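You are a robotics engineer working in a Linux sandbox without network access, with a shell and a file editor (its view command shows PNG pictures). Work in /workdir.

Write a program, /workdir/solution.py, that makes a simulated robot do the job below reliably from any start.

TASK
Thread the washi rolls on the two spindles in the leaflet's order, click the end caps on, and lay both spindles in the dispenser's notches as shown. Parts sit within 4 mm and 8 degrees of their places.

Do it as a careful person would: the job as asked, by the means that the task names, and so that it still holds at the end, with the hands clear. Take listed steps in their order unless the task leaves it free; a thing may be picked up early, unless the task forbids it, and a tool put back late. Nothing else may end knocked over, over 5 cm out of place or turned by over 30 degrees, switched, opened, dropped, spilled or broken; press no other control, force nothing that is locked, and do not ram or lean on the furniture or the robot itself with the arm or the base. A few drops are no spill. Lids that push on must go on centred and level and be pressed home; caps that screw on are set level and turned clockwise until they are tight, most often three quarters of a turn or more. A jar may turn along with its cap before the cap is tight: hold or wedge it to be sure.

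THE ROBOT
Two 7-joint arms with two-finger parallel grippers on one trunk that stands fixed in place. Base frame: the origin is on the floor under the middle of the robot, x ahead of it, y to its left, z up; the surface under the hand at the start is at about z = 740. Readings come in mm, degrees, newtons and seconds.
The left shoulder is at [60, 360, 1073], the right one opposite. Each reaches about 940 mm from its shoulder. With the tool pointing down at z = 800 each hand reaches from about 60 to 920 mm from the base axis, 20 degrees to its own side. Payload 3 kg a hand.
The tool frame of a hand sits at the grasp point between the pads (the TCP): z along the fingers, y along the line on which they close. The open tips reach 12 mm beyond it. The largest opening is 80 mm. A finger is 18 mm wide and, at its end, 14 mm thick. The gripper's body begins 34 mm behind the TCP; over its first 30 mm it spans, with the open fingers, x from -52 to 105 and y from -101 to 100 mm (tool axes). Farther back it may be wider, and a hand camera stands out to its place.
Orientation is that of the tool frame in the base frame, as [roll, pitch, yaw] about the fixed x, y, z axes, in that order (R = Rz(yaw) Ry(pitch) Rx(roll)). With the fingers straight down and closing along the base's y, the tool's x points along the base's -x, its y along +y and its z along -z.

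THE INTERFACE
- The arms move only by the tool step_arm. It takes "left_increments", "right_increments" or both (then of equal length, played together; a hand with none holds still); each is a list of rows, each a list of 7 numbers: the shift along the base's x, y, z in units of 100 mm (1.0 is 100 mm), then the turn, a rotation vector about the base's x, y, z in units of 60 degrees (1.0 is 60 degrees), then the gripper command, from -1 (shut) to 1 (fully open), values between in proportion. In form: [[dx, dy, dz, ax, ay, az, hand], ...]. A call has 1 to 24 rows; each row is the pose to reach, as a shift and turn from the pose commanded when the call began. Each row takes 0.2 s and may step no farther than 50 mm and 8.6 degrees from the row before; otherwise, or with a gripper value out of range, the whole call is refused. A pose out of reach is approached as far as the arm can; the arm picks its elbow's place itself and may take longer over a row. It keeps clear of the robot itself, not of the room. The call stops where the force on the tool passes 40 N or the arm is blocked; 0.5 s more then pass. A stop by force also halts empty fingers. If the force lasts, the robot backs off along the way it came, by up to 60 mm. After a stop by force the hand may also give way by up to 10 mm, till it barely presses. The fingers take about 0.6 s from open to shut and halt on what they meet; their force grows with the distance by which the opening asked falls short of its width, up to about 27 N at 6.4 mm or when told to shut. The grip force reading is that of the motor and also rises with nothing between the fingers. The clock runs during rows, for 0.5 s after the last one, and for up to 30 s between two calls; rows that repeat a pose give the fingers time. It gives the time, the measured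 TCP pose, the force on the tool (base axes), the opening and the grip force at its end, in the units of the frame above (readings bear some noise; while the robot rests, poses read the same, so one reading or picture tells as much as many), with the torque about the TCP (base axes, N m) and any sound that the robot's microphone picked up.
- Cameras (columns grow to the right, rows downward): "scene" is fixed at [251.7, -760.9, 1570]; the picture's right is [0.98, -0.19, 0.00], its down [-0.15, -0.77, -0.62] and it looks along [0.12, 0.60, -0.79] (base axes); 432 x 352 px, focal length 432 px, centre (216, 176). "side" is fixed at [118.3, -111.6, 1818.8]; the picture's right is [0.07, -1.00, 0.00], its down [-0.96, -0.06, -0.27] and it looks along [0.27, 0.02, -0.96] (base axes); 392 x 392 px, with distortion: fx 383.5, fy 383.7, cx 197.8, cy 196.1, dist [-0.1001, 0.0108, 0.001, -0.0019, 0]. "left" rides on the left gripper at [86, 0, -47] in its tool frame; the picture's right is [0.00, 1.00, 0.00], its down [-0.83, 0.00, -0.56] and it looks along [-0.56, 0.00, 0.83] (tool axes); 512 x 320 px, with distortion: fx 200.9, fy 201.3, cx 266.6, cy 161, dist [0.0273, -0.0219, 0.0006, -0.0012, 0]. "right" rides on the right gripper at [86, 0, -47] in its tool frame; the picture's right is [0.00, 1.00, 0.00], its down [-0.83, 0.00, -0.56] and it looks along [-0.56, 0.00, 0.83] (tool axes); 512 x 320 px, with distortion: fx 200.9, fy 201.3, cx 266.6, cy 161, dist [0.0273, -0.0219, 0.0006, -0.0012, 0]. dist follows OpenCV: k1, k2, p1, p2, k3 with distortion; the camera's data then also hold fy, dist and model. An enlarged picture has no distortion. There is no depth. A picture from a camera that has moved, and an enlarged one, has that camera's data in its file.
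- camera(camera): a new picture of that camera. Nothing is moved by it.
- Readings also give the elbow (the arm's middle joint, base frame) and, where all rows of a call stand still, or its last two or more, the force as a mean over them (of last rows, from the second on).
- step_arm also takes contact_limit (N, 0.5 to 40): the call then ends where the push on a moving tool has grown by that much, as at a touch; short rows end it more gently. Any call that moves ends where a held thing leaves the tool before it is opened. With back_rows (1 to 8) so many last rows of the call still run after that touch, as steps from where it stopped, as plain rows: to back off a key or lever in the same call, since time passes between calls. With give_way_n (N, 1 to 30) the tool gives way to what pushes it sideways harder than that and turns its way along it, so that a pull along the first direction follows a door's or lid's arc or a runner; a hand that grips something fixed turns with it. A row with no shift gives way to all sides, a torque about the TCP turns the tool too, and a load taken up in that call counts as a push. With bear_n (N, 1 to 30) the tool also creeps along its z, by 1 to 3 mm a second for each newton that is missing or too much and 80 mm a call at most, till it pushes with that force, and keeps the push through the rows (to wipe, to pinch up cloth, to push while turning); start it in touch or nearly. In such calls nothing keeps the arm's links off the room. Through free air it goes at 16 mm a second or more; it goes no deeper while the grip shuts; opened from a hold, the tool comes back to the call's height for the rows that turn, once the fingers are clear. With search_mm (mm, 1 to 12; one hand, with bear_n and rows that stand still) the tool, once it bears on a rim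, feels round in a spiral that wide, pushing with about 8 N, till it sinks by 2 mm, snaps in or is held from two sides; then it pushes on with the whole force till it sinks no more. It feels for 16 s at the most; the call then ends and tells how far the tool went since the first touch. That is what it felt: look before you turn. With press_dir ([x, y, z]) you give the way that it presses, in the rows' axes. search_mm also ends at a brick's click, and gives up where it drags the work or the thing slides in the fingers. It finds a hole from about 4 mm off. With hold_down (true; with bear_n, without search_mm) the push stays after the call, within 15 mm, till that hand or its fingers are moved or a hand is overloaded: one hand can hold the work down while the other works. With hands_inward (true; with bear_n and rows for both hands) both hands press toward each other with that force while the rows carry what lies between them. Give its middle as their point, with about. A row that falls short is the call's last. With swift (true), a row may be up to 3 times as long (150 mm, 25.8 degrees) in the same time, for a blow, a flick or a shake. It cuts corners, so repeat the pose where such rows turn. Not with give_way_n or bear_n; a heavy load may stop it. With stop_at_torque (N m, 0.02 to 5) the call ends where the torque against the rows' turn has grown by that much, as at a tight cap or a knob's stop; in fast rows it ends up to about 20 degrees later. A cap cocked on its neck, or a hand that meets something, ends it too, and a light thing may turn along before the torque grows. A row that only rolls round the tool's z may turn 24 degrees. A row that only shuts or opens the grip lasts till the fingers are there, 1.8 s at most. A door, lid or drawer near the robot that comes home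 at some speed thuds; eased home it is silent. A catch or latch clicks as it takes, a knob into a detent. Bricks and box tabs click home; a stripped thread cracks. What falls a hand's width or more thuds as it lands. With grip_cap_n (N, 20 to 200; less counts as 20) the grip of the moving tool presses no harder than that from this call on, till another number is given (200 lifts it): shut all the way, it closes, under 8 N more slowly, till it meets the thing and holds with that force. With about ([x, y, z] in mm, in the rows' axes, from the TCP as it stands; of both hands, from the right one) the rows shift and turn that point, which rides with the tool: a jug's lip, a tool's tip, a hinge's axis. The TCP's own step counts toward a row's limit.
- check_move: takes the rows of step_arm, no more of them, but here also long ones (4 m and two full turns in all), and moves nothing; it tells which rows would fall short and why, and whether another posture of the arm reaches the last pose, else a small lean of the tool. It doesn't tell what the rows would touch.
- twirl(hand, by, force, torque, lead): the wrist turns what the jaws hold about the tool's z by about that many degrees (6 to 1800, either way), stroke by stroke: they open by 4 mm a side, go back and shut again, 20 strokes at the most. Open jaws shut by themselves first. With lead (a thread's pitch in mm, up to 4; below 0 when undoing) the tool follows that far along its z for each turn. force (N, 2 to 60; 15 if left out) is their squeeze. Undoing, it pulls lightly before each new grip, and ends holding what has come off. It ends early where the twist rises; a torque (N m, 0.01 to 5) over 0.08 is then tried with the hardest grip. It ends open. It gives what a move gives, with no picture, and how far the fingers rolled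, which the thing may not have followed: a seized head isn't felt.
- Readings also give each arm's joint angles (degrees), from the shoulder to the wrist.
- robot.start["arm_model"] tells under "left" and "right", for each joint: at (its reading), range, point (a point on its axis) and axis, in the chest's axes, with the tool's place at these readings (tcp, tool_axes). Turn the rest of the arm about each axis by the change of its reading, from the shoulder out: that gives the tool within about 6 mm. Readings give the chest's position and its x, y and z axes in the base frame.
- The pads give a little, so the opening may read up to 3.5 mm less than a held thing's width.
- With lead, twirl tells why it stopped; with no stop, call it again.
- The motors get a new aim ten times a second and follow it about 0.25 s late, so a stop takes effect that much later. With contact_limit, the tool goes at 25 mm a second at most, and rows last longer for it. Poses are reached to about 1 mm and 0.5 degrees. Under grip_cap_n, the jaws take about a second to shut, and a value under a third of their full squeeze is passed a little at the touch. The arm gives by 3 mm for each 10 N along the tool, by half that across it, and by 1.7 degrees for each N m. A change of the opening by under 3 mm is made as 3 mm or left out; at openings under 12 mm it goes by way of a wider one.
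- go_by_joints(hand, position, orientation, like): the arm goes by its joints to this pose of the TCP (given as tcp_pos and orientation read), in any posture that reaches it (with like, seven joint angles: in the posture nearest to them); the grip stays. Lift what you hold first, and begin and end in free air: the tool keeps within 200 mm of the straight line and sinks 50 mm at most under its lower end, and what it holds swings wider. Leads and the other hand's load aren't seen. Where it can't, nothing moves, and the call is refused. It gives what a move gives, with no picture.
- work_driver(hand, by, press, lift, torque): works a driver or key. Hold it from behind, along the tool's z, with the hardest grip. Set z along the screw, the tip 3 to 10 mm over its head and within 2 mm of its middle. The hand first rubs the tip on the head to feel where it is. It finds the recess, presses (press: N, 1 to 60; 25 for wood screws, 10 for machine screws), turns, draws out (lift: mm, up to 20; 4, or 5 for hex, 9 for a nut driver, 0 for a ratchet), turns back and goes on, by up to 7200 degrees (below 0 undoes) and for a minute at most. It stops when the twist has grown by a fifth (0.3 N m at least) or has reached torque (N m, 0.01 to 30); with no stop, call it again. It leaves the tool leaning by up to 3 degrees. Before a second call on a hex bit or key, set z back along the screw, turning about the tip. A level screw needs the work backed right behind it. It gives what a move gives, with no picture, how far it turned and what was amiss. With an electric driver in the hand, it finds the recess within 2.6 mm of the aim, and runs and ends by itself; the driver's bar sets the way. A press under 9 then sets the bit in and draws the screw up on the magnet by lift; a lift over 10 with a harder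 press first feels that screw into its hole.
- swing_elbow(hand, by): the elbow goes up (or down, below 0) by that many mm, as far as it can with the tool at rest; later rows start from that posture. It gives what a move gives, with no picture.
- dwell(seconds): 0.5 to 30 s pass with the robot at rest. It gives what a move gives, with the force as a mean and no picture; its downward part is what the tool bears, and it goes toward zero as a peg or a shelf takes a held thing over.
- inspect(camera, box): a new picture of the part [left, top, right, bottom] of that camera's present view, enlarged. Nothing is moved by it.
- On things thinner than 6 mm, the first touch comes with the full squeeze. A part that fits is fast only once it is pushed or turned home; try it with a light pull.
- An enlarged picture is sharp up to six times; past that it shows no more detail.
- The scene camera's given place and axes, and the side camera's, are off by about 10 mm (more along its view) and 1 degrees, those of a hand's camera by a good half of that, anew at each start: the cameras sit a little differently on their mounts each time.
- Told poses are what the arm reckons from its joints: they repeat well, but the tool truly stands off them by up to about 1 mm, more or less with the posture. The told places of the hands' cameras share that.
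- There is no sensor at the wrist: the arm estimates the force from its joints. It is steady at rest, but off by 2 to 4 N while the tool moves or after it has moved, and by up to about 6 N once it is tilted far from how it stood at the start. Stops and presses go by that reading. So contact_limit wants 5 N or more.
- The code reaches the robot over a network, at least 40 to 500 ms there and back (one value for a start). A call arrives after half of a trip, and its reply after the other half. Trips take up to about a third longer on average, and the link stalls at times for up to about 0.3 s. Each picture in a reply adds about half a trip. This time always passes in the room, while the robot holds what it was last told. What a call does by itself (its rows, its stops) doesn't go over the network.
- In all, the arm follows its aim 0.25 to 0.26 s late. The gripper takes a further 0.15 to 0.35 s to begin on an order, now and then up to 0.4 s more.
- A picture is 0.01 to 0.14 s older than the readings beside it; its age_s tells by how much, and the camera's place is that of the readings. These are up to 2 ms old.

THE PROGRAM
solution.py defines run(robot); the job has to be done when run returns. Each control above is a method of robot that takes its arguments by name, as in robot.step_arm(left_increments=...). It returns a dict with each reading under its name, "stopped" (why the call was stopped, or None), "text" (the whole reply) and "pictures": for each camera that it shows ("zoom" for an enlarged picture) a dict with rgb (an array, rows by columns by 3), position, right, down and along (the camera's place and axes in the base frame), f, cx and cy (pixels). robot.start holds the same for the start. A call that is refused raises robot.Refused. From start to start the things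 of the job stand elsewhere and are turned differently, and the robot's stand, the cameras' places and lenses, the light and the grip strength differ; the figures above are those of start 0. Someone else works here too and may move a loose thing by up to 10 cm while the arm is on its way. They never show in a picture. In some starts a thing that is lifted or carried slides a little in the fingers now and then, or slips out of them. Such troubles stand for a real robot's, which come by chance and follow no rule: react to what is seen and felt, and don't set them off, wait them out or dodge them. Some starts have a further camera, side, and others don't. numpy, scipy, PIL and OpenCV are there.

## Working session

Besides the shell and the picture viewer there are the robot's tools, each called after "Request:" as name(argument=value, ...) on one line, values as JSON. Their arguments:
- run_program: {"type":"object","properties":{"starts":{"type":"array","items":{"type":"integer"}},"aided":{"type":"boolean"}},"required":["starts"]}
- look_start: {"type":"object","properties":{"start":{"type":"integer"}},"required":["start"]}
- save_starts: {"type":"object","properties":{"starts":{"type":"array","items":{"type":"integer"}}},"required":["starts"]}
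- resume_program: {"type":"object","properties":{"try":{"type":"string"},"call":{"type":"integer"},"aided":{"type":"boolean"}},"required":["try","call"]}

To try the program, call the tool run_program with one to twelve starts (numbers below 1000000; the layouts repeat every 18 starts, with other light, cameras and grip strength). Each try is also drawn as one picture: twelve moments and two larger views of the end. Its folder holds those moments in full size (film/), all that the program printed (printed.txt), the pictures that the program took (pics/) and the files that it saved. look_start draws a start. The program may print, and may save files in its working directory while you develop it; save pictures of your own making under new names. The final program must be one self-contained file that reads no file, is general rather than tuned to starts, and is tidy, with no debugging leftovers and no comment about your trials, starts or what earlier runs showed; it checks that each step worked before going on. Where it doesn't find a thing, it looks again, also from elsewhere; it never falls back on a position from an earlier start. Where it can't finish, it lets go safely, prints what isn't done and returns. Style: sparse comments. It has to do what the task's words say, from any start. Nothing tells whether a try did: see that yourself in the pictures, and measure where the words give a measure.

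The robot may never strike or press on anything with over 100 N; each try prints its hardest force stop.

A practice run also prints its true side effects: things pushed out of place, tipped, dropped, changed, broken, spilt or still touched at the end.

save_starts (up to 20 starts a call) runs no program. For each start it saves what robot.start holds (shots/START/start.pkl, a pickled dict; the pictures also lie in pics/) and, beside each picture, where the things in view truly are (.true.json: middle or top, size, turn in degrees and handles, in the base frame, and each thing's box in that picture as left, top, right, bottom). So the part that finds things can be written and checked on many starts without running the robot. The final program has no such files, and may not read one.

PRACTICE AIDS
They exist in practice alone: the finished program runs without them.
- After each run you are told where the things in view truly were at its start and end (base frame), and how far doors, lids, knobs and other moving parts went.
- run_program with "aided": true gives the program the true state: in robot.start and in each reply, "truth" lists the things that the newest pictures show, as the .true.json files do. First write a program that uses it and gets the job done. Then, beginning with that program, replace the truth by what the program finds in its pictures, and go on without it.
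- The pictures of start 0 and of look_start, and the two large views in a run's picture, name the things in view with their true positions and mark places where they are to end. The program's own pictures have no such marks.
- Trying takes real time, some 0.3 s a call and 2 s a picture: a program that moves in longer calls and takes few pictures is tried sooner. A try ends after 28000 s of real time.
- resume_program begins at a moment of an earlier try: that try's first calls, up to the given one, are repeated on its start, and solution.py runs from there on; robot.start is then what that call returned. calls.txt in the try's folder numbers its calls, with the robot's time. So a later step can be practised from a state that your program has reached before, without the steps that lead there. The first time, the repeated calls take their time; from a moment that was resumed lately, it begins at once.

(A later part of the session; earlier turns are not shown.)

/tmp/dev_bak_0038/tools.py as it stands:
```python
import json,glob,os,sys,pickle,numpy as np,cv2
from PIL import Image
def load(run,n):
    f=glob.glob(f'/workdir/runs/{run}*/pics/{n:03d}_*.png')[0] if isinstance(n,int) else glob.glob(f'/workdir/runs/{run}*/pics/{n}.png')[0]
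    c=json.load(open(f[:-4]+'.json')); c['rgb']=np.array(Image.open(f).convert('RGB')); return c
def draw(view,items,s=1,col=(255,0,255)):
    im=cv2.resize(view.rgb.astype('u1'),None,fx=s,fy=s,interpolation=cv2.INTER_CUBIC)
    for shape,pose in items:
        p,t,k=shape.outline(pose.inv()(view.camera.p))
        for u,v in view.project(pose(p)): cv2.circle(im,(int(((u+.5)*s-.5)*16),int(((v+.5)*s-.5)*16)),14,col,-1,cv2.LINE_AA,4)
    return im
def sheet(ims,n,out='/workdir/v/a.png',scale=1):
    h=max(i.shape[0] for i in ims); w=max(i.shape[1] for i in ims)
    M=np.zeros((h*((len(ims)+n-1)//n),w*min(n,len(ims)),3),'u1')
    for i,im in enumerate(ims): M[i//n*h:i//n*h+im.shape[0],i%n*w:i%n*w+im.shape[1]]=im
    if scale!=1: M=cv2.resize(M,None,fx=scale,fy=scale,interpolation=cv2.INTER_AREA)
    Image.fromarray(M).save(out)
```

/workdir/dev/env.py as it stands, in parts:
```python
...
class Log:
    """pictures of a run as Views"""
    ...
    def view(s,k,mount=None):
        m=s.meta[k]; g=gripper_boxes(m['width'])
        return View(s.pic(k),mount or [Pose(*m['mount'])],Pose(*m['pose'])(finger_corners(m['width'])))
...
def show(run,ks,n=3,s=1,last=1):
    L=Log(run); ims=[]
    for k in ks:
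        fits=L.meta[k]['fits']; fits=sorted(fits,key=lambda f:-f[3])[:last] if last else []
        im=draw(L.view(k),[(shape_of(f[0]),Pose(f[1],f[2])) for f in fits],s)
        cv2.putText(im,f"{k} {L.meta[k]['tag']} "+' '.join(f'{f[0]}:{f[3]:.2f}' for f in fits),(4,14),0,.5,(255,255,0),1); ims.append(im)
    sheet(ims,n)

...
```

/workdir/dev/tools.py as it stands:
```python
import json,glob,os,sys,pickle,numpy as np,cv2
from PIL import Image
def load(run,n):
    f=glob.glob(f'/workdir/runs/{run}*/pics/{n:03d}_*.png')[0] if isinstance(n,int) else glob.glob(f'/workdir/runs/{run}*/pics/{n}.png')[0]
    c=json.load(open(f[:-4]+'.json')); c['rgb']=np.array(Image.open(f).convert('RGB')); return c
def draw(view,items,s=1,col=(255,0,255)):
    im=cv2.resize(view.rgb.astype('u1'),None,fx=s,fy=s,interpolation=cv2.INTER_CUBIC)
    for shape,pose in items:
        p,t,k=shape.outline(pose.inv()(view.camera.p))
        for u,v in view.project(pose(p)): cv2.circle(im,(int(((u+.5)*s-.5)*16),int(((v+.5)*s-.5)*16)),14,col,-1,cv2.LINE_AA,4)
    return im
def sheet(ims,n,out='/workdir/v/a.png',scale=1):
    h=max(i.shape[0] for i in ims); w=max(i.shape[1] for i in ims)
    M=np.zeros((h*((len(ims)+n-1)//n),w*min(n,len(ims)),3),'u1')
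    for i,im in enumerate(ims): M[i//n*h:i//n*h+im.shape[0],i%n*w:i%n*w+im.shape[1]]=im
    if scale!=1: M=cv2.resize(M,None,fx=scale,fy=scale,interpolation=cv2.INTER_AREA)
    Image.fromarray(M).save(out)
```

```bash
cd /workdir/runs/017_start1806; grep -n "DROP cap" log.txt; sed -n 875,960p log.txt | cut -c1-230
```

```text
885:!! DROP cap 0
   #557 r t764 [610.3, -394.5, 1060.1] [180, 0, 180] Fz0.6 w54.4 J[44, 1, -48, 118, 1, 59, -4]  
   #558g r t767 [610.3, -394.5, 1060.1] [180, 0, 180] Fz-1.6 w54.4 J[26, 1, -30, 118, 0, 59, -4]  
   #559 l t769 [501.2, 334.5, 896.2] [180, -10, -180] Fz-0.1 w53.6 J[-4, 3, 7, 141, 0, 44, 3]  
      fit measure pic228 CAP [501.2 335.5 749. ] ax[-0.  -0.2 57.3] d[ 0.  -0.3 -0.1] s=0.90
   #562 l t775 [502.0, 336.1, 787.0] [180, -10, -180] Fz-0.3 w53.6 J[-3, 20, 5, 140, -3, 29, 5]  
      fit measure pic229 CAP [501.4 335.1 749.1] ax[ 0.1 -0.1 57.3] d[ 0.2 -0.4  0.1] s=0.87
   #564 l t777 [501.9, 335.7, 764.8] [180, -10, -180] Fz0.5 w53.6 J[-2, 24, 5, 139, -4, 26, 5]  
   #565 l t779 [501.9, 335.7, 764.8] [180, -10, -180] Fz0.2 w38.8 J[-2, 24, 5, 139, -4, 26, 5]  
   #566 l t780 [501.6, 335.7, 784.8] [180, -10, -180] Fz-1.3 w38.8 J[-3, 20, 5, 140, -3, 29, 5]  
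   #567 l t781 [501.4, 335.5, 898.8] [180, -10, -180] Fz-1.7 w38.8 J[-3, 3, 6, 141, 0, 45, 3]  
!! DROP cap 0
   #568 l t783 [459.1, 185.3, 898.9] [-180, -10, 160] Fz-0.8 w56.0 J[6, 2, 16, 142, 0, 45, 3]  {'heard': 'thud'}
   #569 l t784 [459.4, 185.7, 899.0] [-180, -10, 160] Fz-0.8 w56.0 J[6, 2, 16, 142, 0, 45, 3]  
!! the cap left the fingers
   #570 l t785 [459.4, 185.7, 899.0] [-180, -10, 160] Fz-1.1 w66.0 J[6, 2, 16, 142, 0, 45, 3]  
   #571 l t787 [463.0, 188.9, 990.1] [-180, -10, -148] Fz-0.9 w66.0 J[4, -9, 15, 141, 13, 55, 43]  
   #573 l t791 [460.2, 179.5, 989.6] [-180, -10, 101] Fz-0.4 w66.0 J[12, -9, 14, 140, -6, 54, -48]  
      fit check_goals pic231 CAP [459.6 184.3 843.2] ax[-3.   1.4 57.2] d[ 1.5 -0.6 -0.3] s=0.14
      fit check_goals pic231 CAP [459.4 184.6 850. ] ax[-0.9  1.3 57.3] d[ 1.3 -0.3  0.5] s=0.22
      fit check_goals pic231 CAP [458.2 183.9 855.8] ax[-1.3  1.7 57.3] d[ 0.1 -1.   0.3] s=0.25
      fit check_goals pic231 CAP [457.3 185.3 861.4] ax[ 0.5 -0.  57.3] d[-0.8  0.4 -0.1] s=0.19
      fit check_goals pic231 CAP [458.5 184.4 868.2] ax[ 0.3 -0.2 57.3] d[ 0.4 -0.5  0.7] s=0.17
   #575 l t794 [484.5, 110.5, 997.9] [180, -30, -180] Fz-0.6 w66.0 J[11, 11, 14, 113, 10, 82, 23]  
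      fit review pic232 L5 [457.3 185.3 749.5] ax[ 0.1 -0.3 57.3] d[-0.1  0.7 -0. ] s=0.39
      fit identify pic233 ROLL [483.1 242.  749.1] ax[-0.1  0.  57.3] d[1.7 0.9 0. ] s=0.12
      fit identify pic233 CAP [481.1 242.  749.1] ax[ 0.1 -0.  57.3] d[-0.3  1.   0.1] s=0.77
> cap spindle
> stand spindle
  < move cap cost 5.8 left side -150 pitch 45 cpu0.9
> take cap
   #578 l t797 [482.3, 243.1, 898.2] [-180, -45, -150] Fz1.5 w54.0 J[0, 18, 5, 122, 23, 79, 23]  
      fit measure pic235 CAP [480.8 241.8 749.1] ax[-0.  -0.1 57.3] d[-0.3 -0.3  0. ] s=0.90
   #581 l t802 [482.3, 242.9, 788.4] [-180, -45, -150] Fz0.5 w54.0 J[-1, 32, 7, 120, 22, 67, 19]  
      fit measure pic236 CAP [480.7 241.7 749.3] ax[-0.1 -0.1 57.3] d[-0.1 -0.1  0.1] s=0.89
   #583 l t804 [482.4, 242.9, 766.5] [180, -45, -150] Fz1.5 w54.0 J[0, 35, 6, 120, 22, 65, 19]  
   #584 l t806 [482.3, 242.9, 766.4] [180, -45, -150] Fz1.4 w38.8 J[0, 35, 6, 120, 22, 65, 19]  
   #585 l t807 [482.2, 242.5, 785.8] [180, -45, -150] Fz-0.2 w38.8 J[0, 32, 6, 120, 22, 66, 19]  
   #586 l t809 [482.3, 242.4, 899.7] [180, -45, -150] Fz-0.3 w38.8 J[-1, 18, 7, 122, 22, 78, 23]  
   #587 l t811 [460.6, 184.3, 900.2] [-180, -45, 160] Fz-2.2 w38.8 J[9, 23, 14, 114, -2, 88, 5]  
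      fit measure_load pic237 CAP [458.9 184.2 883.2] ax[ 0.6  0.2 57.3] d[ 0.4 -0.5  0.1] s=0.80
      fit measure pic238 L5 [458.1 184.3 749.5] ax[ 0.4  0.1 57.3] d[ 0.7 -0.4  0. ] s=0.19
      fit measure pic238 L5 [463.7 184.2 749.5] ax[ 0.2  0.4 57.3] d[-0.7 -0.5  0. ] s=0.25
      fit measure pic238 L5 [458.1 191.6 749.5] ax[ 0.4  0.2 57.3] d[ 0.7 -0.  -0. ] s=0.12
      fit measure pic238 L5 [450.3 184.3 749.5] ax[ 0.4  0.1 57.3] d[-0.1 -0.4 -0. ] s=0.07
      fit measure pic238 L5 [457.5 178.4 749.5] ax[ 0.4  0.2 57.3] d[ 0.1  0.7 -0. ] s=0.09
!! the spindle isn't where it was
> set_down left
   #590 l t813 [505.6, 309.9, 900.4] [-180, -44, 170] Fz-2.3 w38.2 J[0, 24, 7, 111, -4, 88, 0]  
      fit measure_load pic239 CAP [502.8 309.6 882.9] ax[-0.4  0.3 57.3] d[-1.3  0.1 -0.5] s=0.71
   #592 l t818 [506.6, 310.2, 778.5] [180, -45, 170] Fz-0.7 w38.2 J[1, 38, 6, 109, -5, 77, 1]  
   #593 l t820 [507.3, 309.7, 766.4] [180, -45, 170] Fz-0.2 w38.2 J[1, 40, 6, 109, -5, 76, 1] stopped in row 5 (left hand): TOUCH 
> release left
   #594 l t822 [507.2, 309.7, 766.4] [180, -45, 170] Fz-0.2 w50.2 J[1, 40, 6, 109, -5, 76, 1]  
   #595 l t823 [507.1, 309.7, 786.1] [180, -45, 170] Fz-1.5 w50.2 J[1, 37, 6, 109, -5, 77, 1]  
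   #596 l t824 [506.8, 309.4, 898.7] [180, -45, 170] Fz-1.6 w50.2 J[0, 24, 7, 111, -4, 89, 0]  
   #597 l t826 [506.9, 309.6, 898.6] [180, -45, 170] Fz-1.3 w60.2 J[0, 24, 7, 111, -4, 89, 0]  
   #598 l t827 [485.7, 239.2, 928.3] [180, -25, -166] Fz-0.8 w60.2 J[3, 6, 8, 130, 10, 65, 19]  
   #599 l t828 [463.5, 190.1, 950.3] [-180, -10, -149] Fz0.0 w60.2 J[7, -5, 13, 143, 12, 48, 43]  
   #601 l t832 [460.9, 179.2, 950.7] [-180, -10, 101] Fz-0.6 w60.2 J[12, -4, 13, 142, -9, 48, -46]  
      fit check_goals pic241 L5 [457.8 185.  748.6] ax[ 0.1 -0.5 57.3] d[-0.6 -0.4 -0.5] s=0.40
      fit check_goals pic241 L5 [457.7 183.3 755.9] ax[ 0.   1.3 57.3] d[-0.7 -2.   0.9] s=0.31
      fit check_goals pic241 L5 [457.9 183.9 759.7] ax[-0.2  0.8 57.3] d[-0.5 -1.5 -1.3] s=0.31
      fit check_goals pic241 L5 [457.5 184.3 767.7] ax[ 0.3  0.3 57.3] d[-0.9 -1.   0.6] s=0.24
   #603 l t835 [485.2, 110.8, 998.8] [180, -30, -180] Fz-0.7 w60.2 J[12, 11, 13, 113, 10, 82, 22]  
   #605 l t837 [555.2, 270.7, 998.5] [-180, -30, 180] Fz-1.1 w60.2 J[3, 14, 5, 107, 3, 87, 7]  
      fit identify pic244 ROLL [440.7 155.8 749. ] ax[-0.   0.  57.3] d[-0.1  0.2 -0. ] s=0.19
   #608 l t840 [554.2, 67.4, 998.1] [180, -30, 125] Fz-0.7 w60.2 J[19, 27, 17, 90, -16, 92, -13]  
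      fit identify pic246 ROLL [435.6 210.3 748.6] ax[-0.3  0.3 57.3] d[ 0.7 -0.8 -0.5] s=0.33
      fallen L5 views3 mid[456.2 188.6 807.9] ax[ 2.9 -8.7 56.6] merit 0.56
   #611 l t844 [461.5, 192.8, 941.2] [-180, -10, -148] Fz0.2 w60.2 J[9, -4, 10, 144, 12, 47, 43]  
   #613 l t847 [458.4, 181.7, 941.6] [180, -10, 101] Fz-0.8 w60.2 J[14, -4, 11, 143, -9, 47, -45]  
      fit recover pic248 L5 [484.9 280.3 849.3] ax[-16.3 -54.5  -6.7] d[4.7 3.6 3.5] s=0.14
      fit recover pic248 L5 [452.8 162.8 830.9] ax[12.4 54.9 10.6] d[-0.  -0.5 -5.8] s=0.19
      fit recover pic248 L5 [477.2 171.6 752.1] ax[-13.9   8.7  54.9] d[-3.2  2.7  3.4] s=0.20
      fit recover pic248 L5 [448.  189.3 855.1] ax[ 16.1  -9.6 -54.2] d[-0.8 -0.5 -4.3] s=0.22
      fit recover pic248 L5 [460.3 186.2 751.4] ax[-1.6 -1.3 57.3] d[  7.1 -11.3   1.3] s=0.34
      fit recover pic248 L5 [459.7 181.6 864.9] ax[ -2.    3.8 -57.1] d[ 0.5  1.8 -0.7] s=0.21
      fit recover pic248 L5 [459.9 184.7 751.6] ax[-1.4  0.2 57.3] d[ 3.7 -3.9  2.2] s=0.34
      fit recover pic248 L5 [483.4 269.8 843.9] ax[-16.8 -54.6  -4.3] d[ 4.8 -0.1 -1.4] s=0.11
      fit recover pic248 L5 [451.6 169.4 843.7] ax[16.6 54.8 -1.6] d[-2.8 -0.7  6.4] s=0.14
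      fit recover pic248 L5 [476.2 173.9 753.1] ax[-13.4   7.3  55.2] d[-2.3  3.9 -2.3] s=0.22
      fit recover pic248 L5 [450.2 187.8 850.5] ax[ 15.9  -9.8 -54.2] d[-0.5 -0.8 -2.3] s=0.27
      fit recover pic248 L5 [458.3 188.7 757.2] ax[-0.2 -3.1 57.2] d[ 4.7 -7.7  0.2] s=0.25
      fit recover pic248 L5 [459.9 179.9 852.7] ax[ -3.3   7.  -56.8] d[ 1. -1. -6.] s=0.27
      fit recover pic248 L5 [459.7 182.5 755.3] ax[-1.2  2.2 57.2] d[ 3.5 -6.1 -1.1] s=0.31
      fit recover pic248 L5 [483.5 281.8 852. ] ax[-14.9 -54.9  -6.9] d[ 1.6 -1.6  5.6] s=0.19
```

```bash
cd /workdir/dev; cat > t_tmp.py <<'E'
from env import *
show('017_start1806',[238,240,241,247,248,232],3,1.2,last=0)
E
python3 t_tmp.py; grep -n "force" /workdir/runs/017_start1806/log.txt | cut -c1-260 | head; grep -n "L5" /workdir/runs/017_start1806/log.txt | head -12 | cut -c1-200
```

```text
494:   #313 l t453 [530.6, 192.4, 776.4] [180, 0, 140] Fz0.6 w14.0 J[20, 25, 0, 135, 0, 18, -20] stopped in row 6 (left hand): the force on the tool passed its limit at 40 N (the readings are from after the stop) 
898:      fit review pic232 L5 [457.3 185.3 749.5] ax[ 0.1 -0.3 57.3] d[-0.1  0.7 -0. ] s=0.39
915:      fit measure pic238 L5 [458.1 184.3 749.5] ax[ 0.4  0.1 57.3] d[ 0.7 -0.4  0. ] s=0.19
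916:      fit measure pic238 L5 [463.7 184.2 749.5] ax[ 0.2  0.4 57.3] d[-0.7 -0.5  0. ] s=0.25
917:      fit measure pic238 L5 [458.1 191.6 749.5] ax[ 0.4  0.2 57.3] d[ 0.7 -0.  -0. ] s=0.12
918:      fit measure pic238 L5 [450.3 184.3 749.5] ax[ 0.4  0.1 57.3] d[-0.1 -0.4 -0. ] s=0.07
919:      fit measure pic238 L5 [457.5 178.4 749.5] ax[ 0.4  0.2 57.3] d[ 0.1  0.7 -0. ] s=0.09
934:      fit check_goals pic241 L5 [457.8 185.  748.6] ax[ 0.1 -0.5 57.3] d[-0.6 -0.4 -0.5] s=0.40
935:      fit check_goals pic241 L5 [457.7 183.3 755.9] ax[ 0.   1.3 57.3] d[-0.7 -2.   0.9] s=0.31
936:      fit check_goals pic241 L5 [457.9 183.9 759.7] ax[-0.2  0.8 57.3] d[-0.5 -1.5 -1.3] s=0.31
937:      fit check_goals pic241 L5 [457.5 184.3 767.7] ax[ 0.3  0.3 57.3] d[-0.9 -1.   0.6] s=0.24
943:      fallen L5 views3 mid[456.2 188.6 807.9] ax[ 2.9 -8.7 56.6] merit 0.56
946:      fit recover pic248 L5 [484.9 280.3 849.3] ax[-16.3 -54.5  -6.7] d[4.7 3.6 3.5] s=0.14
```

View /workdir/v/a.png

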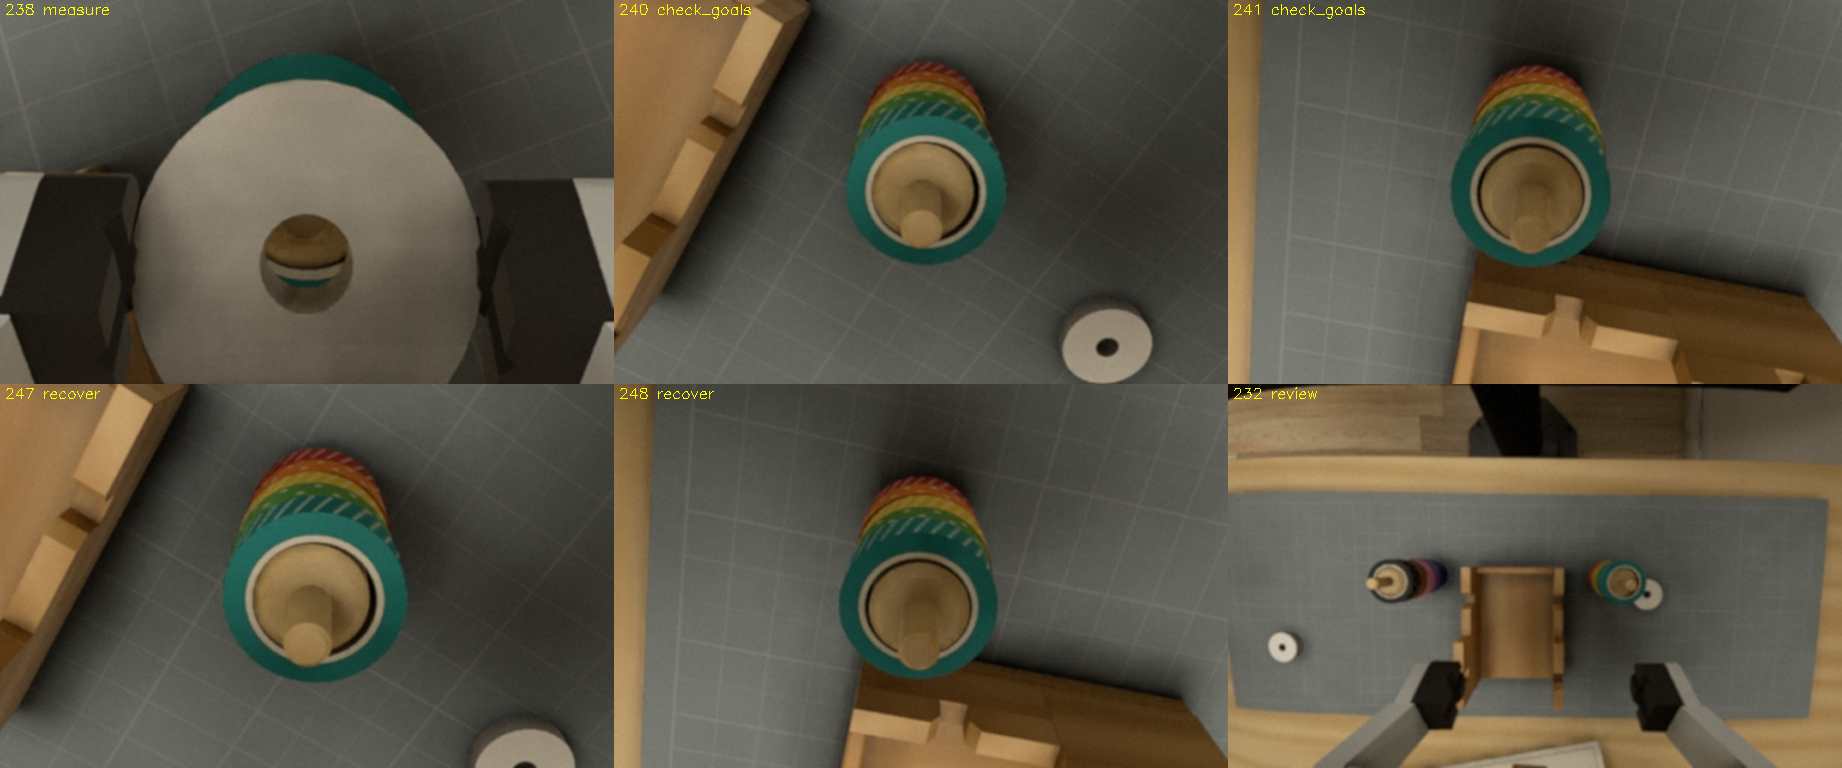

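```bash
cd /workdir/runs/017_start1809; sed -n 318,440p log.txt | grep -v "fit recover" | cut -c1-200; sed -n 318,440p log.txt | grep "fit recover" | sort -t= -k2 -r | head -5
```

```text
   #219 r t283 [491.1, -254.0, 785.1] [-180, -10, -150] Fz-1.9 w43.9 J[6, 20, 6, 140, -11, 29, -6]  
   #220 r t285 [491.5, -254.2, 898.1] [-180, -10, -150] Fz-1.0 w43.9 J[5, 3, 9, 140, -4, 45, -11]  
!! DROP orange roll 0
   #221 r t288 [507.5, 84.2, 898.1] [-180, -10, -140] Fz-1.0 w59.7 J[28, 32, 18, 99, -10, 60, 11]  {'heard': 'thud'}
   #222 r t290 [507.5, 84.2, 898.1] [-180, -10, -140] Fz-1.1 w59.7 J[28, 32, 18, 99, -10, 60, 11]  
!! the orange roll left the fingers
   #223 r t292 [507.1, 84.3, 897.9] [-180, -10, -140] Fz-0.3 w70.0 J[28, 32, 19, 99, -10, 60, 11]  
   #224 r t294 [499.4, 93.0, 951.2] [180, -10, -80] Fz-0.1 w70.0 J[24, 27, 27, 100, -22, 62, -39]  
   #226 r t298 [516.7, 89.4, 951.5] [-180, -10, 170] Fz-0.7 w70.0 J[30, 27, 13, 99, 2, 60, 52]  
      fit check_goals pic105 ROLL [507.1  83.6 778.8] ax[-6.8  2.1 56.9] d[-0.  -0.8 -1.7] s=0.43
      fit check_goals pic105 ROLL [506.9  83.6 784.3] ax[-0.4  0.7 57.3] d[-0.2 -0.8 -2.2] s=0.32
      fit check_goals pic105 ROLL [506.6  84.6 793.4] ax[ 1.7  1.2 57.3] d[-0.6  0.2  0.8] s=0.18
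      fit check_goals pic105 ROLL [506.2  84.8 798. ] ax[ 0.7 -0.3 57.3] d[-1.   0.5 -0.5] s=0.17
      fit check_goals pic105 ROLL [507.4  84.4 804. ] ax[-1.8  0.6 57.3] d[ 0.3  0.1 -0.6] s=0.18
      fit check_goals pic105 ROLL [507.   84.5 810.3] ax[-1.5 -1.7 57.3] d[-0.2  0.2 -0.3] s=0.19
      fit check_goals pic105 ROLL [507.2  84.4 815.5] ax[-1.4 -2.  57.2] d[ 0.   0.1 -1. ] s=0.14
      fit check_goals pic105 ROLL [506.2  84.2 822.5] ax[ 0.7 -2.6 57.2] d[-0.9 -0.2 -0. ] s=0.12
      fit check_goals pic105 ROLL [506.9  84.5 828.7] ax[-1.4  2.3 57.2] d[-0.3  0.1  0.1] s=0.08
      fit check_goals pic105 ROLL [507.2  84.4 833.8] ax[-0.6 -1.1 57.3] d[ 0.   0.1 -0.7] s=0.08
      fit check_goals pic105 ROLL [505.9  84.3 840.1] ax[ 4.7 -1.1 57.1] d[-1.3 -0.  -0.5] s=0.06
      fit check_goals pic105 ROLL [505.6  84.5 846.7] ax[ 0.6  2.3 57.2] d[-1.5  0.1  0.1] s=0.05
      fit check_goals pic105 ROLL [506.8  84.  852.9] ax[ 0.4 -0.4 57.3] d[-0.4 -0.3  0.4] s=0.05
      fit check_goals pic105 ROLL [508.   83.6 859. ] ax[-0.2 -0.8 57.3] d[ 0.8 -0.7  0.5] s=0.04
      fit check_goals pic105 ROLL [508.1  83.7 864.5] ax[-2.5 -1.9 57.2] d[ 0.9 -0.6 -0.1] s=0.06
   #228 r t304 [610.3, -494.9, 1060.2] [180, 0, -180] Fz0.7 w70.0 J[-7, 4, -7, 115, 0, 61, -14]  
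   #229 l t308 [538.6, 8.7, 989.8] [180, -30, -180] Fz-0.6 w53.8 J[26, 28, 5, 89, 12, 88, 28]  
   #231 l t311 [607.9, 167.2, 989.7] [180, -30, -180] Fz1.5 w53.8 J[16, 28, 0, 88, 8, 92, 14]  
   #233 l t314 [603.9, -36.9, 989.8] [-180, -30, 125] Fz-0.9 w53.8 J[35, 53, 8, 46, -14, 109, -14]  
      fallen ROLL views3 mid[503.8  74.  765.8] ax[38.9 41.2 -8.6] merit 0.06
   #235 l t317 [635.1, 58.1, 996.0] [180, -20, -180] Fz-0.5 w53.8 J[22, 33, 3, 79, 6, 85, 24]  
      fallen ROLL views4 mid[749.2 132.8 763.9] ax[-12.3  52.5  19.3] merit 0.25
   #237 l t320 [756.8, 136.3, 898.9] [-180, -10, -143] Fz0.4 w53.8 J[18, 47, -3, 70, 11, 67, 47]  
   #239 l t325 [747.2, 124.2, 899.3] [-180, -10, 79] Fz0.7 w53.8 J[12, 44, 11, 78, -20, 61, -69]  
   #241 l t330 [686.5, 146.5, 917.6] [180, -14, 110] Fz0.6 w53.8 J[15, 34, 7, 90, -16, 65, -39]  
   #242 l t331 [626.5, 168.8, 936.7] [180, -18, 141] Fz-0.4 w53.8 J[16, 26, 4, 99, -8, 71, -14]  
   #243 l t333 [566.4, 190.0, 956.1] [180, -22, 172] Fz-1.4 w53.8 J[15, 17, 2, 109, 2, 74, 7]  
   #244 l t334 [507.3, 211.6, 975.6] [-180, -27, -158] Fz-0.3 w53.8 J[13, 6, 0, 123, 15, 73, 27]  
   #245 l t336 [461.7, 227.3, 989.3] [-180, -30, -135] Fz0.2 w53.8 J[11, -4, -2, 136, 25, 69, 40]  
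      fallen ROLL views5 mid[749.1 131.3 764.8] ax[-16.2  49.7  23.6] merit 0.20
   #247 l t340 [756.6, 136.1, 898.7] [180, -10, -144] Fz-1.4 w53.8 J[18, 48, -3, 69, 11, 69, 47]  
   #249 l t344 [747.0, 122.7, 899.1] [-180, -10, 79] Fz-0.6 w53.8 J[12, 44, 12, 78, -21, 61, -69]  
      fit recover pic111 ROLL [743.  119.6 783.5] ax[-54.  -14.  -12.9] d[-0.6  1.3 -1.1] s=0.30
      fit recover pic111 ROLL [742.2 118.6 788. ] ax[-54.  -14.  -12.9] d[5.2 2.  4.7] s=0.30
      fit recover pic111 ROLL [731.7 116.3 785.5] ax[53.5 15.  14.2] d[-4.3 -0.   2.4] s=0.30
      fit recover pic111 ROLL [728.1 114.5 784.7] ax[54.  14.  12.9] d[5.4 1.7 4.4] s=0.30
      fit recover pic111 ROLL [746.  120.1 789.4] ax[-53.7 -14.  -14.2] d[-4.2  0.1  3.4] s=0.29
```

```bash
cd /workdir/runs/017_start1806; sed -n 460,500p log.txt | grep -v "fit recover" | cut -c1-260
```

```text
   #295 l t411 [513.8, 185.4, 897.7] [-180, -30, -120] Fz0.2 w14.0 J[11, 11, 2, 132, 37, 52, 45]  
   #296 l t417 [513.2, 184.3, 782.6] [-180, -30, -120] Fz1.4 w14.0 J[12, 27, 2, 129, 45, 41, 35]  
   #297 l t418 [513.5, 184.5, 779.2] [-180, -30, -120] Fz0.3 w14.0 J[12, 27, 2, 129, 45, 41, 35] stopped in row 3 (left hand): TOUCH 
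   #298 l t419 [513.9, 184.4, 779.2] [-180, -30, -120] Fz2.9 w14.0 J[12, 27, 2, 129, 45, 41, 35]  
   #299 l t422 [555.6, 219.8, 776.6] [-180, -30, -120] Fz-1.1 w14.0 J[10, 31, 0, 122, 41, 46, 35]  
   #300 l t423 [555.2, 220.1, 898.0] [180, -30, -120] Fz-0.2 w14.0 J[11, 15, -3, 125, 34, 56, 44]  
!! the green roll is out of reach
   #301 l t425 [555.2, 220.2, 898.1] [180, -30, -120] Fz-0.1 w24.0 J[11, 15, -3, 125, 34, 56, 44]  
   #302 l t426 [463.4, 189.9, 974.9] [180, -10, -149] Fz-1.2 w24.0 J[18, -7, 1, 141, 10, 52, 45]  
   #304 l t430 [460.7, 178.4, 975.2] [-180, -10, 101] Fz-0.7 w24.0 J[24, -7, 2, 141, -9, 52, -45]  
      fit check_goals pic128 ROLL [459.1 184.8 810.5] ax[-3.8 -0.6 57.2] d[ 0.7 -0.2 -1. ] s=0.24
      fit check_goals pic128 ROLL [458.5 184.6 816.3] ax[ 0.2 -0.3 57.3] d[ 0.1 -0.4 -1.1] s=0.16
      fit check_goals pic128 ROLL [459.1 185.3 823.6] ax[ 0.3  0.8 57.3] d[0.7 0.3 0.2] s=0.12
      fit check_goals pic128 ROLL [458.9 185.7 829.8] ax[-0.8 -0.7 57.3] d[0.4 0.7 0.3] s=0.11
      fit check_goals pic128 ROLL [459.2 184.8 835. ] ax[-3.6 -2.1 57.1] d[ 0.8 -0.2 -0.5] s=0.12
      fit check_goals pic128 ROLL [458.4 184.9 842.3] ax[-0.5  2.3 57.3] d[-0.  -0.1  0.9] s=0.09
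      fit check_goals pic128 ROLL [458.4 184.6 848.3] ax[ 2.3  3.1 57.2] d[-0.1 -0.4  0.8] s=0.07
      fit check_goals pic128 ROLL [457.1 185.7 853.9] ax[ 1.3 -0.6 57.3] d[-1.4  0.7  0.4] s=0.08
      fit check_goals pic128 ROLL [457.2 185.6 859.3] ax[ 0.5  0.2 57.3] d[-1.3  0.6 -0.2] s=0.07
      fit check_goals pic128 ROLL [458.9 184.8 865.6] ax[-0.1 -0.9 57.3] d[ 0.4 -0.2  0.1] s=0.04
   #306 l t433 [625.6, 160.2, 999.1] [180, -30, -180] Fz-1.1 w24.0 J[18, 31, -2, 81, 9, 95, 14]  
      fit identify pic130 ROLL [511.9 176.4 749.2] ax[-0.1  0.  57.3] d[-2.4 -0.1  0.1] s=0.82
      tape identify green 0.05 yellow 0.77 tape[ 73.7 112.6  47.4] core[181.5 166.7 136.7] at[511.9 176.4 749.2]
> thread spindle green roll
> stand spindle
  < move green roll cost inf cpu2.3
> shift green roll spindle
  < relay green roll none cpu2.5
  < move green roll cost inf cpu2.5
> make_room green roll
   #309 l t444 [511.5, 175.9, 895.0] [180, 0, 140] Fz-0.9 w14.0 J[20, 6, 1, 139, 0, 33, -17]  
   #310 l t449 [512.0, 176.2, 780.3] [180, 0, 140] Fz-0.6 w14.0 J[22, 24, 0, 138, 0, 17, -18]  
   #311 l t450 [512.0, 176.0, 776.4] [-180, 0, 140] Fz-0.8 w14.0 J[22, 24, 0, 137, 0, 17, -18] stopped in row 3 (left hand): TOUCH 
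   #312 l t451 [512.1, 176.0, 776.4] [-180, 0, 140] Fz4.3 w14.0 J[22, 24, 0, 137, 0, 17, -18]  
   #313 l t453 [530.6, 192.4, 776.4] [180, 0, 140] Fz0.6 w14.0 J[20, 25, 0, 135, 0, 18, -20] stopped in row 6 (left hand): the force on the tool passed its limit at 40 N (the readings are from after the stop) 
   #314 l t454 [530.8, 191.6, 894.9] [180, 0, 140] Fz-2.0 w14.0 J[19, 8, 0, 137, 0, 34, -20]  
!! the green roll is out of reach
   #315 l t456 [530.8, 191.6, 895.0] [180, 0, 140] Fz-1.7 w24.0 J[20, 8, 0, 137, 0, 34, -20]  
   #316 l t458 [463.2, 188.5, 975.6] [-180, -10, -149] Fz-0.9 w24.0 J[21, -7, 0, 141, 9, 52, 45]  
   #318 l t462 [460.1, 179.1, 975.4] [-180, -10, 101] Fz-1.2 w24.0 J[26, -7, 0, 141, -9, 52, -45]  
      fit check_goals pic132 ROLL [459.  185.  810.4] ax[-3.4 -0.8 57.2] d[ 0.5 -0.  -1.1] s=0.24
```

```bash
cd /workdir/dev; cat > t_tmp.py <<'E'
from env import *
ims=[]
for run,ks in (('017_start1806',[130,133,134]),('017_start1809',[106,107,108])):
    L=Log(run)
    for k in ks:
        im=draw(L.view(k),[],1.2); cv2.putText(im,f"{run[-4:]} {k} {L.meta[k]['tag']}",(4,14),0,.5,(255,255,0),1); ims.append(im)
sheet(ims,3)
E
python3 t_tmp.py; sed -n 445,460p /workdir/runs/017_start1806/log.txt | cut -c1-200;  sed -n 500,530p /workdir/runs/017_start1806/log.txt | grep -v check_goals | cut -c1-200
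```

```text
      fit check_goals pic124 ROLL [459.4 185.  841.1] ax[-1.4 -0.9 57.3] d[ 1.   0.  -0.4] s=0.09
      fit check_goals pic124 ROLL [459.6 184.9 848.4] ax[ 0.6  0.4 57.3] d[ 1.1 -0.1  0.9] s=0.08
      fit check_goals pic124 ROLL [458.6 186.1 853.1] ax[ 2.4 -2.8 57.2] d[ 0.2  1.1 -0.4] s=0.07
      fit check_goals pic124 ROLL [459.4 185.7 858.9] ax[-2.1 -0.6 57.3] d[ 0.9  0.7 -0.6] s=0.05
      fit check_goals pic124 ROLL [459.7 184.8 865.1] ax[-1.4 -0.6 57.3] d[ 1.2 -0.2 -0.4] s=0.04
   #292 l t399 [484.8, 111.0, 998.7] [180, -30, -180] Fz-1.4 w69.6 J[17, 11, 8, 112, 11, 83, 22]  
      fit identify pic126 ROLL [508.2 175.9 749. ] ax[-0.1  0.1 57.3] d[ 2.8  0.8 -0. ] s=0.66
      tape identify green 0.18 yellow 0.68 tape[39.7 63.3 16.4] core[112.2  98.9  75. ] at[508.2 175.9 749. ]
> thread spindle green roll
> stand spindle
  < move green roll cost inf cpu2.4
> shift green roll spindle
  < relay green roll none cpu2.4
  < move green roll cost inf cpu2.5
> make_room green roll
   #295 l t411 [513.8, 185.4, 897.7] [-180, -30, -120] Fz0.2 w14.0 J[11, 11, 2, 132, 37, 52, 45]  
   #320 l t465 [624.3, 160.0, 998.8] [180, -30, -180] Fz-1.2 w24.0 J[21, 31, -7, 81, 11, 95, 13]  
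      fit identify pic134 ROLL [524.6 185.1 749. ] ax[-0.   0.1 57.3] d[-1.8  1.1  0. ] s=0.78
      tape identify green 0.05 yellow 0.77 tape[ 68.  104.3  43. ] core[169.5 155.5 126.7] at[524.6 185.1 749. ]
> thread spindle green roll
> stand spindle
  < move green roll cost 9.7 left side -130 pitch 45 cpu1.4
> take green roll
   #323 l t469 [526.5, 186.7, 897.4] [-180, -45, -130] Fz0.2 w58.0 J[16, 20, -9, 120, 41, 73, 32]  
      fit measure pic136 ROLL [524.3 185.2 748.8] ax[-0.1  0.  57.3] d[-0.3  0.1 -0.2] s=0.81
      tape  green 0.05 yellow 0.77 tape[ 80.  121.5  52.4] core[191.8 177.6 146.2] at[524.3 185.2 748.8]
   #326 l t475 [525.9, 186.1, 788.4] [-180, -45, -130] Fz1.8 w58.0 J[15, 34, -6, 117, 46, 65, 25]  
      fit measure pic137 ROLL [524.5 184.7 748.7] ax[-0.1 -0.1 57.3] d[ 0.2 -0.4 -0.2] s=0.74
      tape  green 0.04 yellow 0.79 tape[ 64.8 100.9  41.8] core[163.2 148.6 122.3] at[524.5 184.7 748.7]
   #328 l t477 [525.5, 186.0, 766.7] [-180, -45, -130] Fz1.8 w58.0 J[16, 37, -7, 116, 47, 64, 23]  
   #329 l t479 [525.4, 186.1, 766.6] [-180, -45, -130] Fz1.9 w43.2 J[16, 37, -7, 116, 47, 64, 23]  
   #330 l t480 [525.2, 186.9, 786.0] [180, -45, -130] Fz-0.9 w43.2 J[16, 34, -8, 117, 46, 65, 24]  
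   #331 l t481 [525.2, 186.5, 900.6] [180, -45, -130] Fz-1.6 w43.2 J[17, 20, -9, 120, 41, 73, 32]  
   #332 l t483 [497.0, 185.0, 900.6] [-180, -45, -161] Fz-0.6 w43.2 J[19, 23, -6, 113, 24, 84, 19]  
   #333 l t484 [467.6, 184.6, 901.3] [-180, -45, 168] Fz-1.9 w43.2 J[23, 23, -2, 113, 6, 88, 4]  
   #334 l t485 [460.0, 184.7, 901.1] [-180, -45, 160] Fz-1.7 w43.2 J[24, 22, -1, 113, 2, 88, 1]  
      fit measure_load pic138 ROLL [458.9 184.5 883.5] ax[ 0.4 -0.2 57.3] d[ 0.6 -0.6  0.4] s=0.76
```

View /workdir/v/a.png

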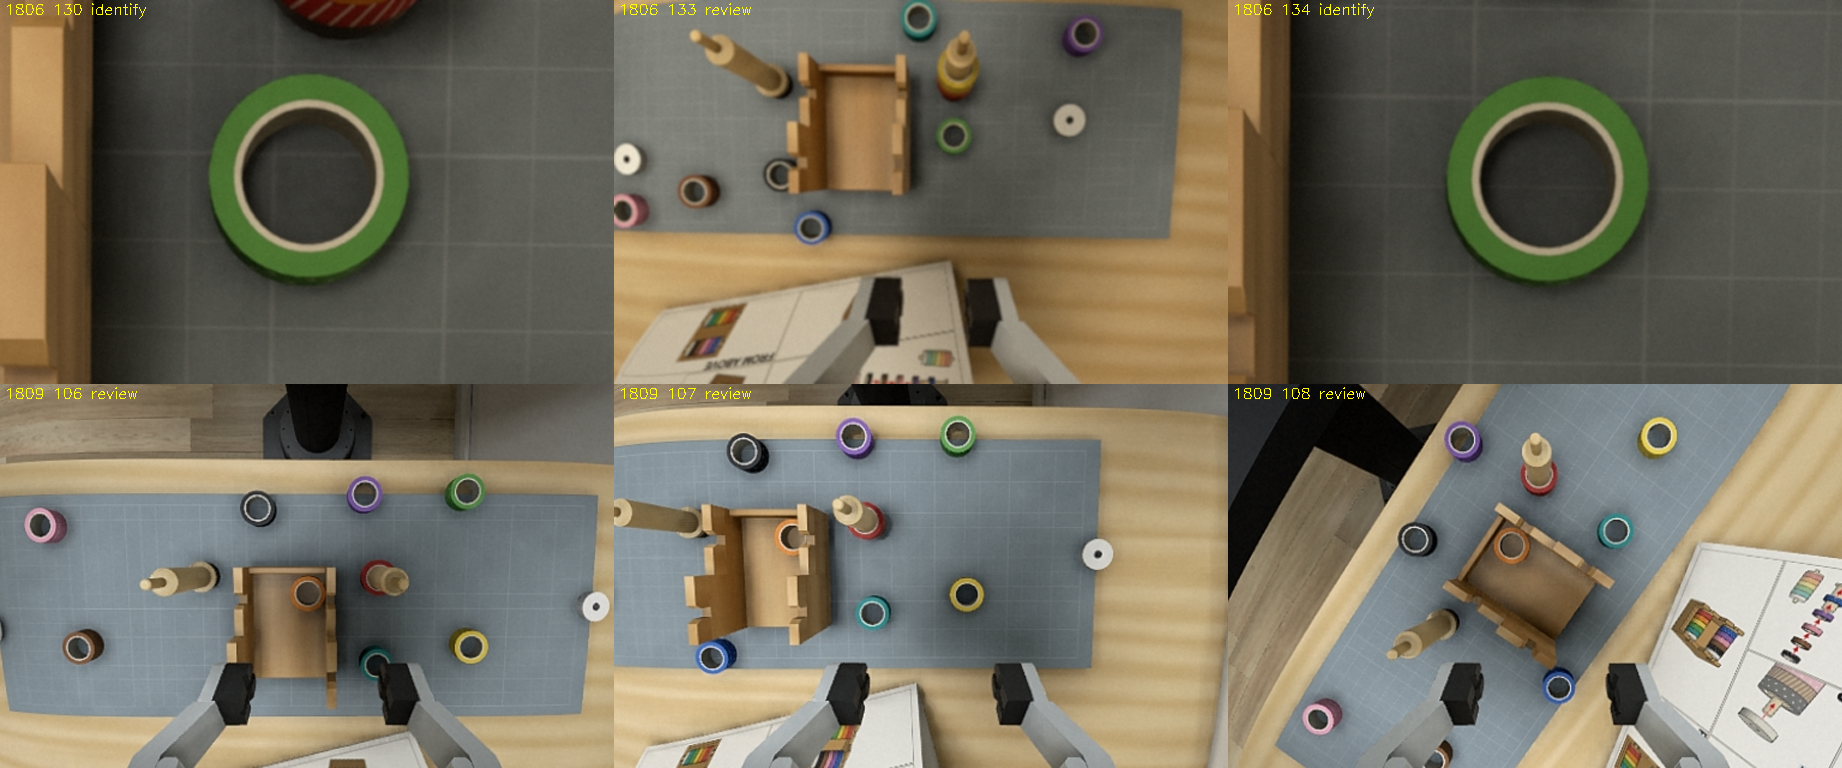

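```bash
cd /workdir/runs; grep -c "> make_room" */log.txt | grep -v ":0"; echo; for d in 01[1-7]*; do n=$(grep -c "left the fingers" $d/log.txt); m=$(grep -c "DROP" $d/log.txt); [ $n -gt $m ] && echo $d slips $((n-m)); done; ls -d 01[1-7]* | wc -l; grep -n "bear_n" /workdir/dev/p*.py | cut -c1-140
```

```text
015_start8071/log.txt:9
017_start1800/log.txt:7
017_start1806/log.txt:2
017_start1812/log.txt:6

011_start7 slips 1
012_start11 slips 1
012_start12 slips 2
012_start17 slips 2
013_start0 slips 1
013_start7 slips 2
014_start0 slips 1
015_start3026 slips 3
015_start5044 slips 3
015_start7062 slips 1
017_start1806 slips 1
017_start1809 slips 1
56
/workdir/dev/p5_arm.py:108:        if stopped or "bear_n" in options or norm(lag[:3]) > 2.5 or norm(lag[3:]) > 1.5:
/workdir/dev/p5_arm.py:133:            if stopped or ("bear_n" not in options and norm(last.p - self.pose.p) > 12):
```

```bash
cd /workdir/runs; grep -n -A12 "> make_room" 017_start1800/log.txt | cut -c1-210 | head -70; cat /workdir/dev/tools.py /workdir/dev/sub.py | head -60
```

```text
1114:> make_room purple roll
1115-!! the purple roll is out of reach
1116-   #522 r t789 [407.6, -179.5, 898.2] [-180, -10, 154] Fz-1.0 w63.6 J[-1, -5, 27, 152, 16, 39, 38]  
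1117-> thread spindle purple roll
1118-> stand spindle
1119-  < move purple roll cost inf cpu0.3
1120-> shift purple roll spindle
1121-  < relay purple roll none cpu11.8
1122-  < move purple roll cost inf cpu0.2
1123:> make_room purple roll
1124-!! the purple roll is out of reach
1125-   #523 r t820 [407.6, -179.5, 898.2] [-180, -10, 154] Fz-0.8 w73.6 J[-1, -5, 27, 152, 16, 39, 38]  
1126-> thread spindle purple roll
1127-> stand spindle
1128-  < move purple roll cost inf cpu0.3
1129-> shift purple roll spindle
1130-  < relay purple roll none cpu11.9
1131-  < move purple roll cost inf cpu0.3
1132:> make_room purple roll
1133-!! the purple roll is out of reach
1134-   #524 r t852 [407.6, -179.5, 898.2] [-180, -10, 154] Fz-0.9 w79.5 J[-1, -5, 27, 152, 16, 39, 38]  
1135-> thread spindle purple roll
1136-> stand spindle
1137-  < move purple roll cost inf cpu0.3
1138-> shift purple roll spindle
1139-  < relay purple roll none cpu12.8
1140-  < move purple roll cost inf cpu0.3
1141:> make_room purple roll
1142-!! the purple roll is out of reach
1143-   #525 r t883 [407.6, -179.5, 898.2] [-180, -10, 154] Fz-1.1 w79.5 J[-1, -5, 27, 152, 16, 39, 38]  
1144-> thread spindle purple roll
1145-> stand spindle
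1146-  < move purple roll cost inf cpu0.3
1147-> shift purple roll spindle
1148-  < relay purple roll none cpu13.6
1149-  < move purple roll cost inf cpu0.3
1150:> make_room purple roll
1151-!! the purple roll is out of reach
1152-   #526 r t914 [407.6, -179.5, 898.2] [-180, -10, 154] Fz-1.2 w79.5 J[-1, -5, 27, 152, 16, 39, 38]  
1153-> thread spindle purple roll
1154-> stand spindle
1155-  < move purple roll cost inf cpu0.3
1156-> shift purple roll spindle
1157-  < relay purple roll none cpu13.2
1158-  < move purple roll cost inf cpu0.3
1159:> make_room purple roll
1160-!! the purple roll is out of reach
1161-   #527 r t945 [407.6, -179.5, 898.2] [-180, -10, 154] Fz-1.0 w79.5 J[-1, -5, 27, 152, 16, 39, 38]  
1162-> thread spindle purple roll
1163-> stand spindle
1164-  < move purple roll cost inf cpu0.3
1165-> shift purple roll spindle
1166-  < relay purple roll none cpu12.6
1167-  < move purple roll cost inf cpu0.3
1168:> make_room purple roll
1169-!! the purple roll is out of reach
1170-!! Stopped: too many tries. Not done: threading the purple roll; threading the pink roll; threading the brown roll; threading the black roll; capping the front spindle; capping the back spindle; laying the
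1171-   #528 r t976 [407.6, -179.5, 898.2] [-180, -10, 154] Fz-1.3 w79.5 J[-1, -5, 27, 152, 16, 39, 38]  
1172-   #529 r t979 [610.3, -545.6, 1060.9] [180, 0, -180] Fz-2.9 w79.5 J[-23, 6, 4, 112, 0, 61, -18]  
import json,glob,os,sys,pickle,numpy as np,cv2
from PIL import Image
def load(run,n):
    f=glob.glob(f'/workdir/runs/{run}*/pics/{n:03d}_*.png')[0] if isinstance(n,int) else glob.glob(f'/workdir/runs/{run}*/pics/{n}.png')[0]
    c=json.load(open(f[:-4]+'.json')); c['rgb']=np.array(Image.open(f).convert('RGB')); return c
def draw(view,items,s=1,col=(255,0,255)):
    im=cv2.resize(view.rgb.astype('u1'),None,fx=s,fy=s,interpolation=cv2.INTER_CUBIC)
    for shape,pose in items:
        p,t,k=shape.outline(pose.inv()(view.camera.p))
        for u,v in view.project(pose(p)): cv2.circle(im,(int(((u+.5)*s-.5)*16),int(((v+.5)*s-.5)*16)),14,col,-1,cv2.LINE_AA,4)
    return im
def sheet(ims,n,out='/workdir/v/a.png',scale=1):
    h=max(i.shape[0] for i in ims); w=max(i.shape[1] for i in ims)
    M=np.zeros((h*((len(ims)+n-1)//n),w*min(n,len(ims)),3),'u1')
    for i,im in enumerate(ims): M[i//n*h:i//n*h+im.shape[0],i%n*w:i%n*w+im.shape[1]]=im
    if scale!=1: M=cv2.resize(M,None,fx=scale,fy=scale,interpolation=cv2.INTER_AREA)
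    Image.fromarray(M).save(out)
def sub(p,a,b):
    s=open('/workdir/dev/'+p).read(); assert s.count(a)==1,(p,a,s.count(a)); open('/workdir/dev/'+p,'w').write(s.replace(a,b))
```

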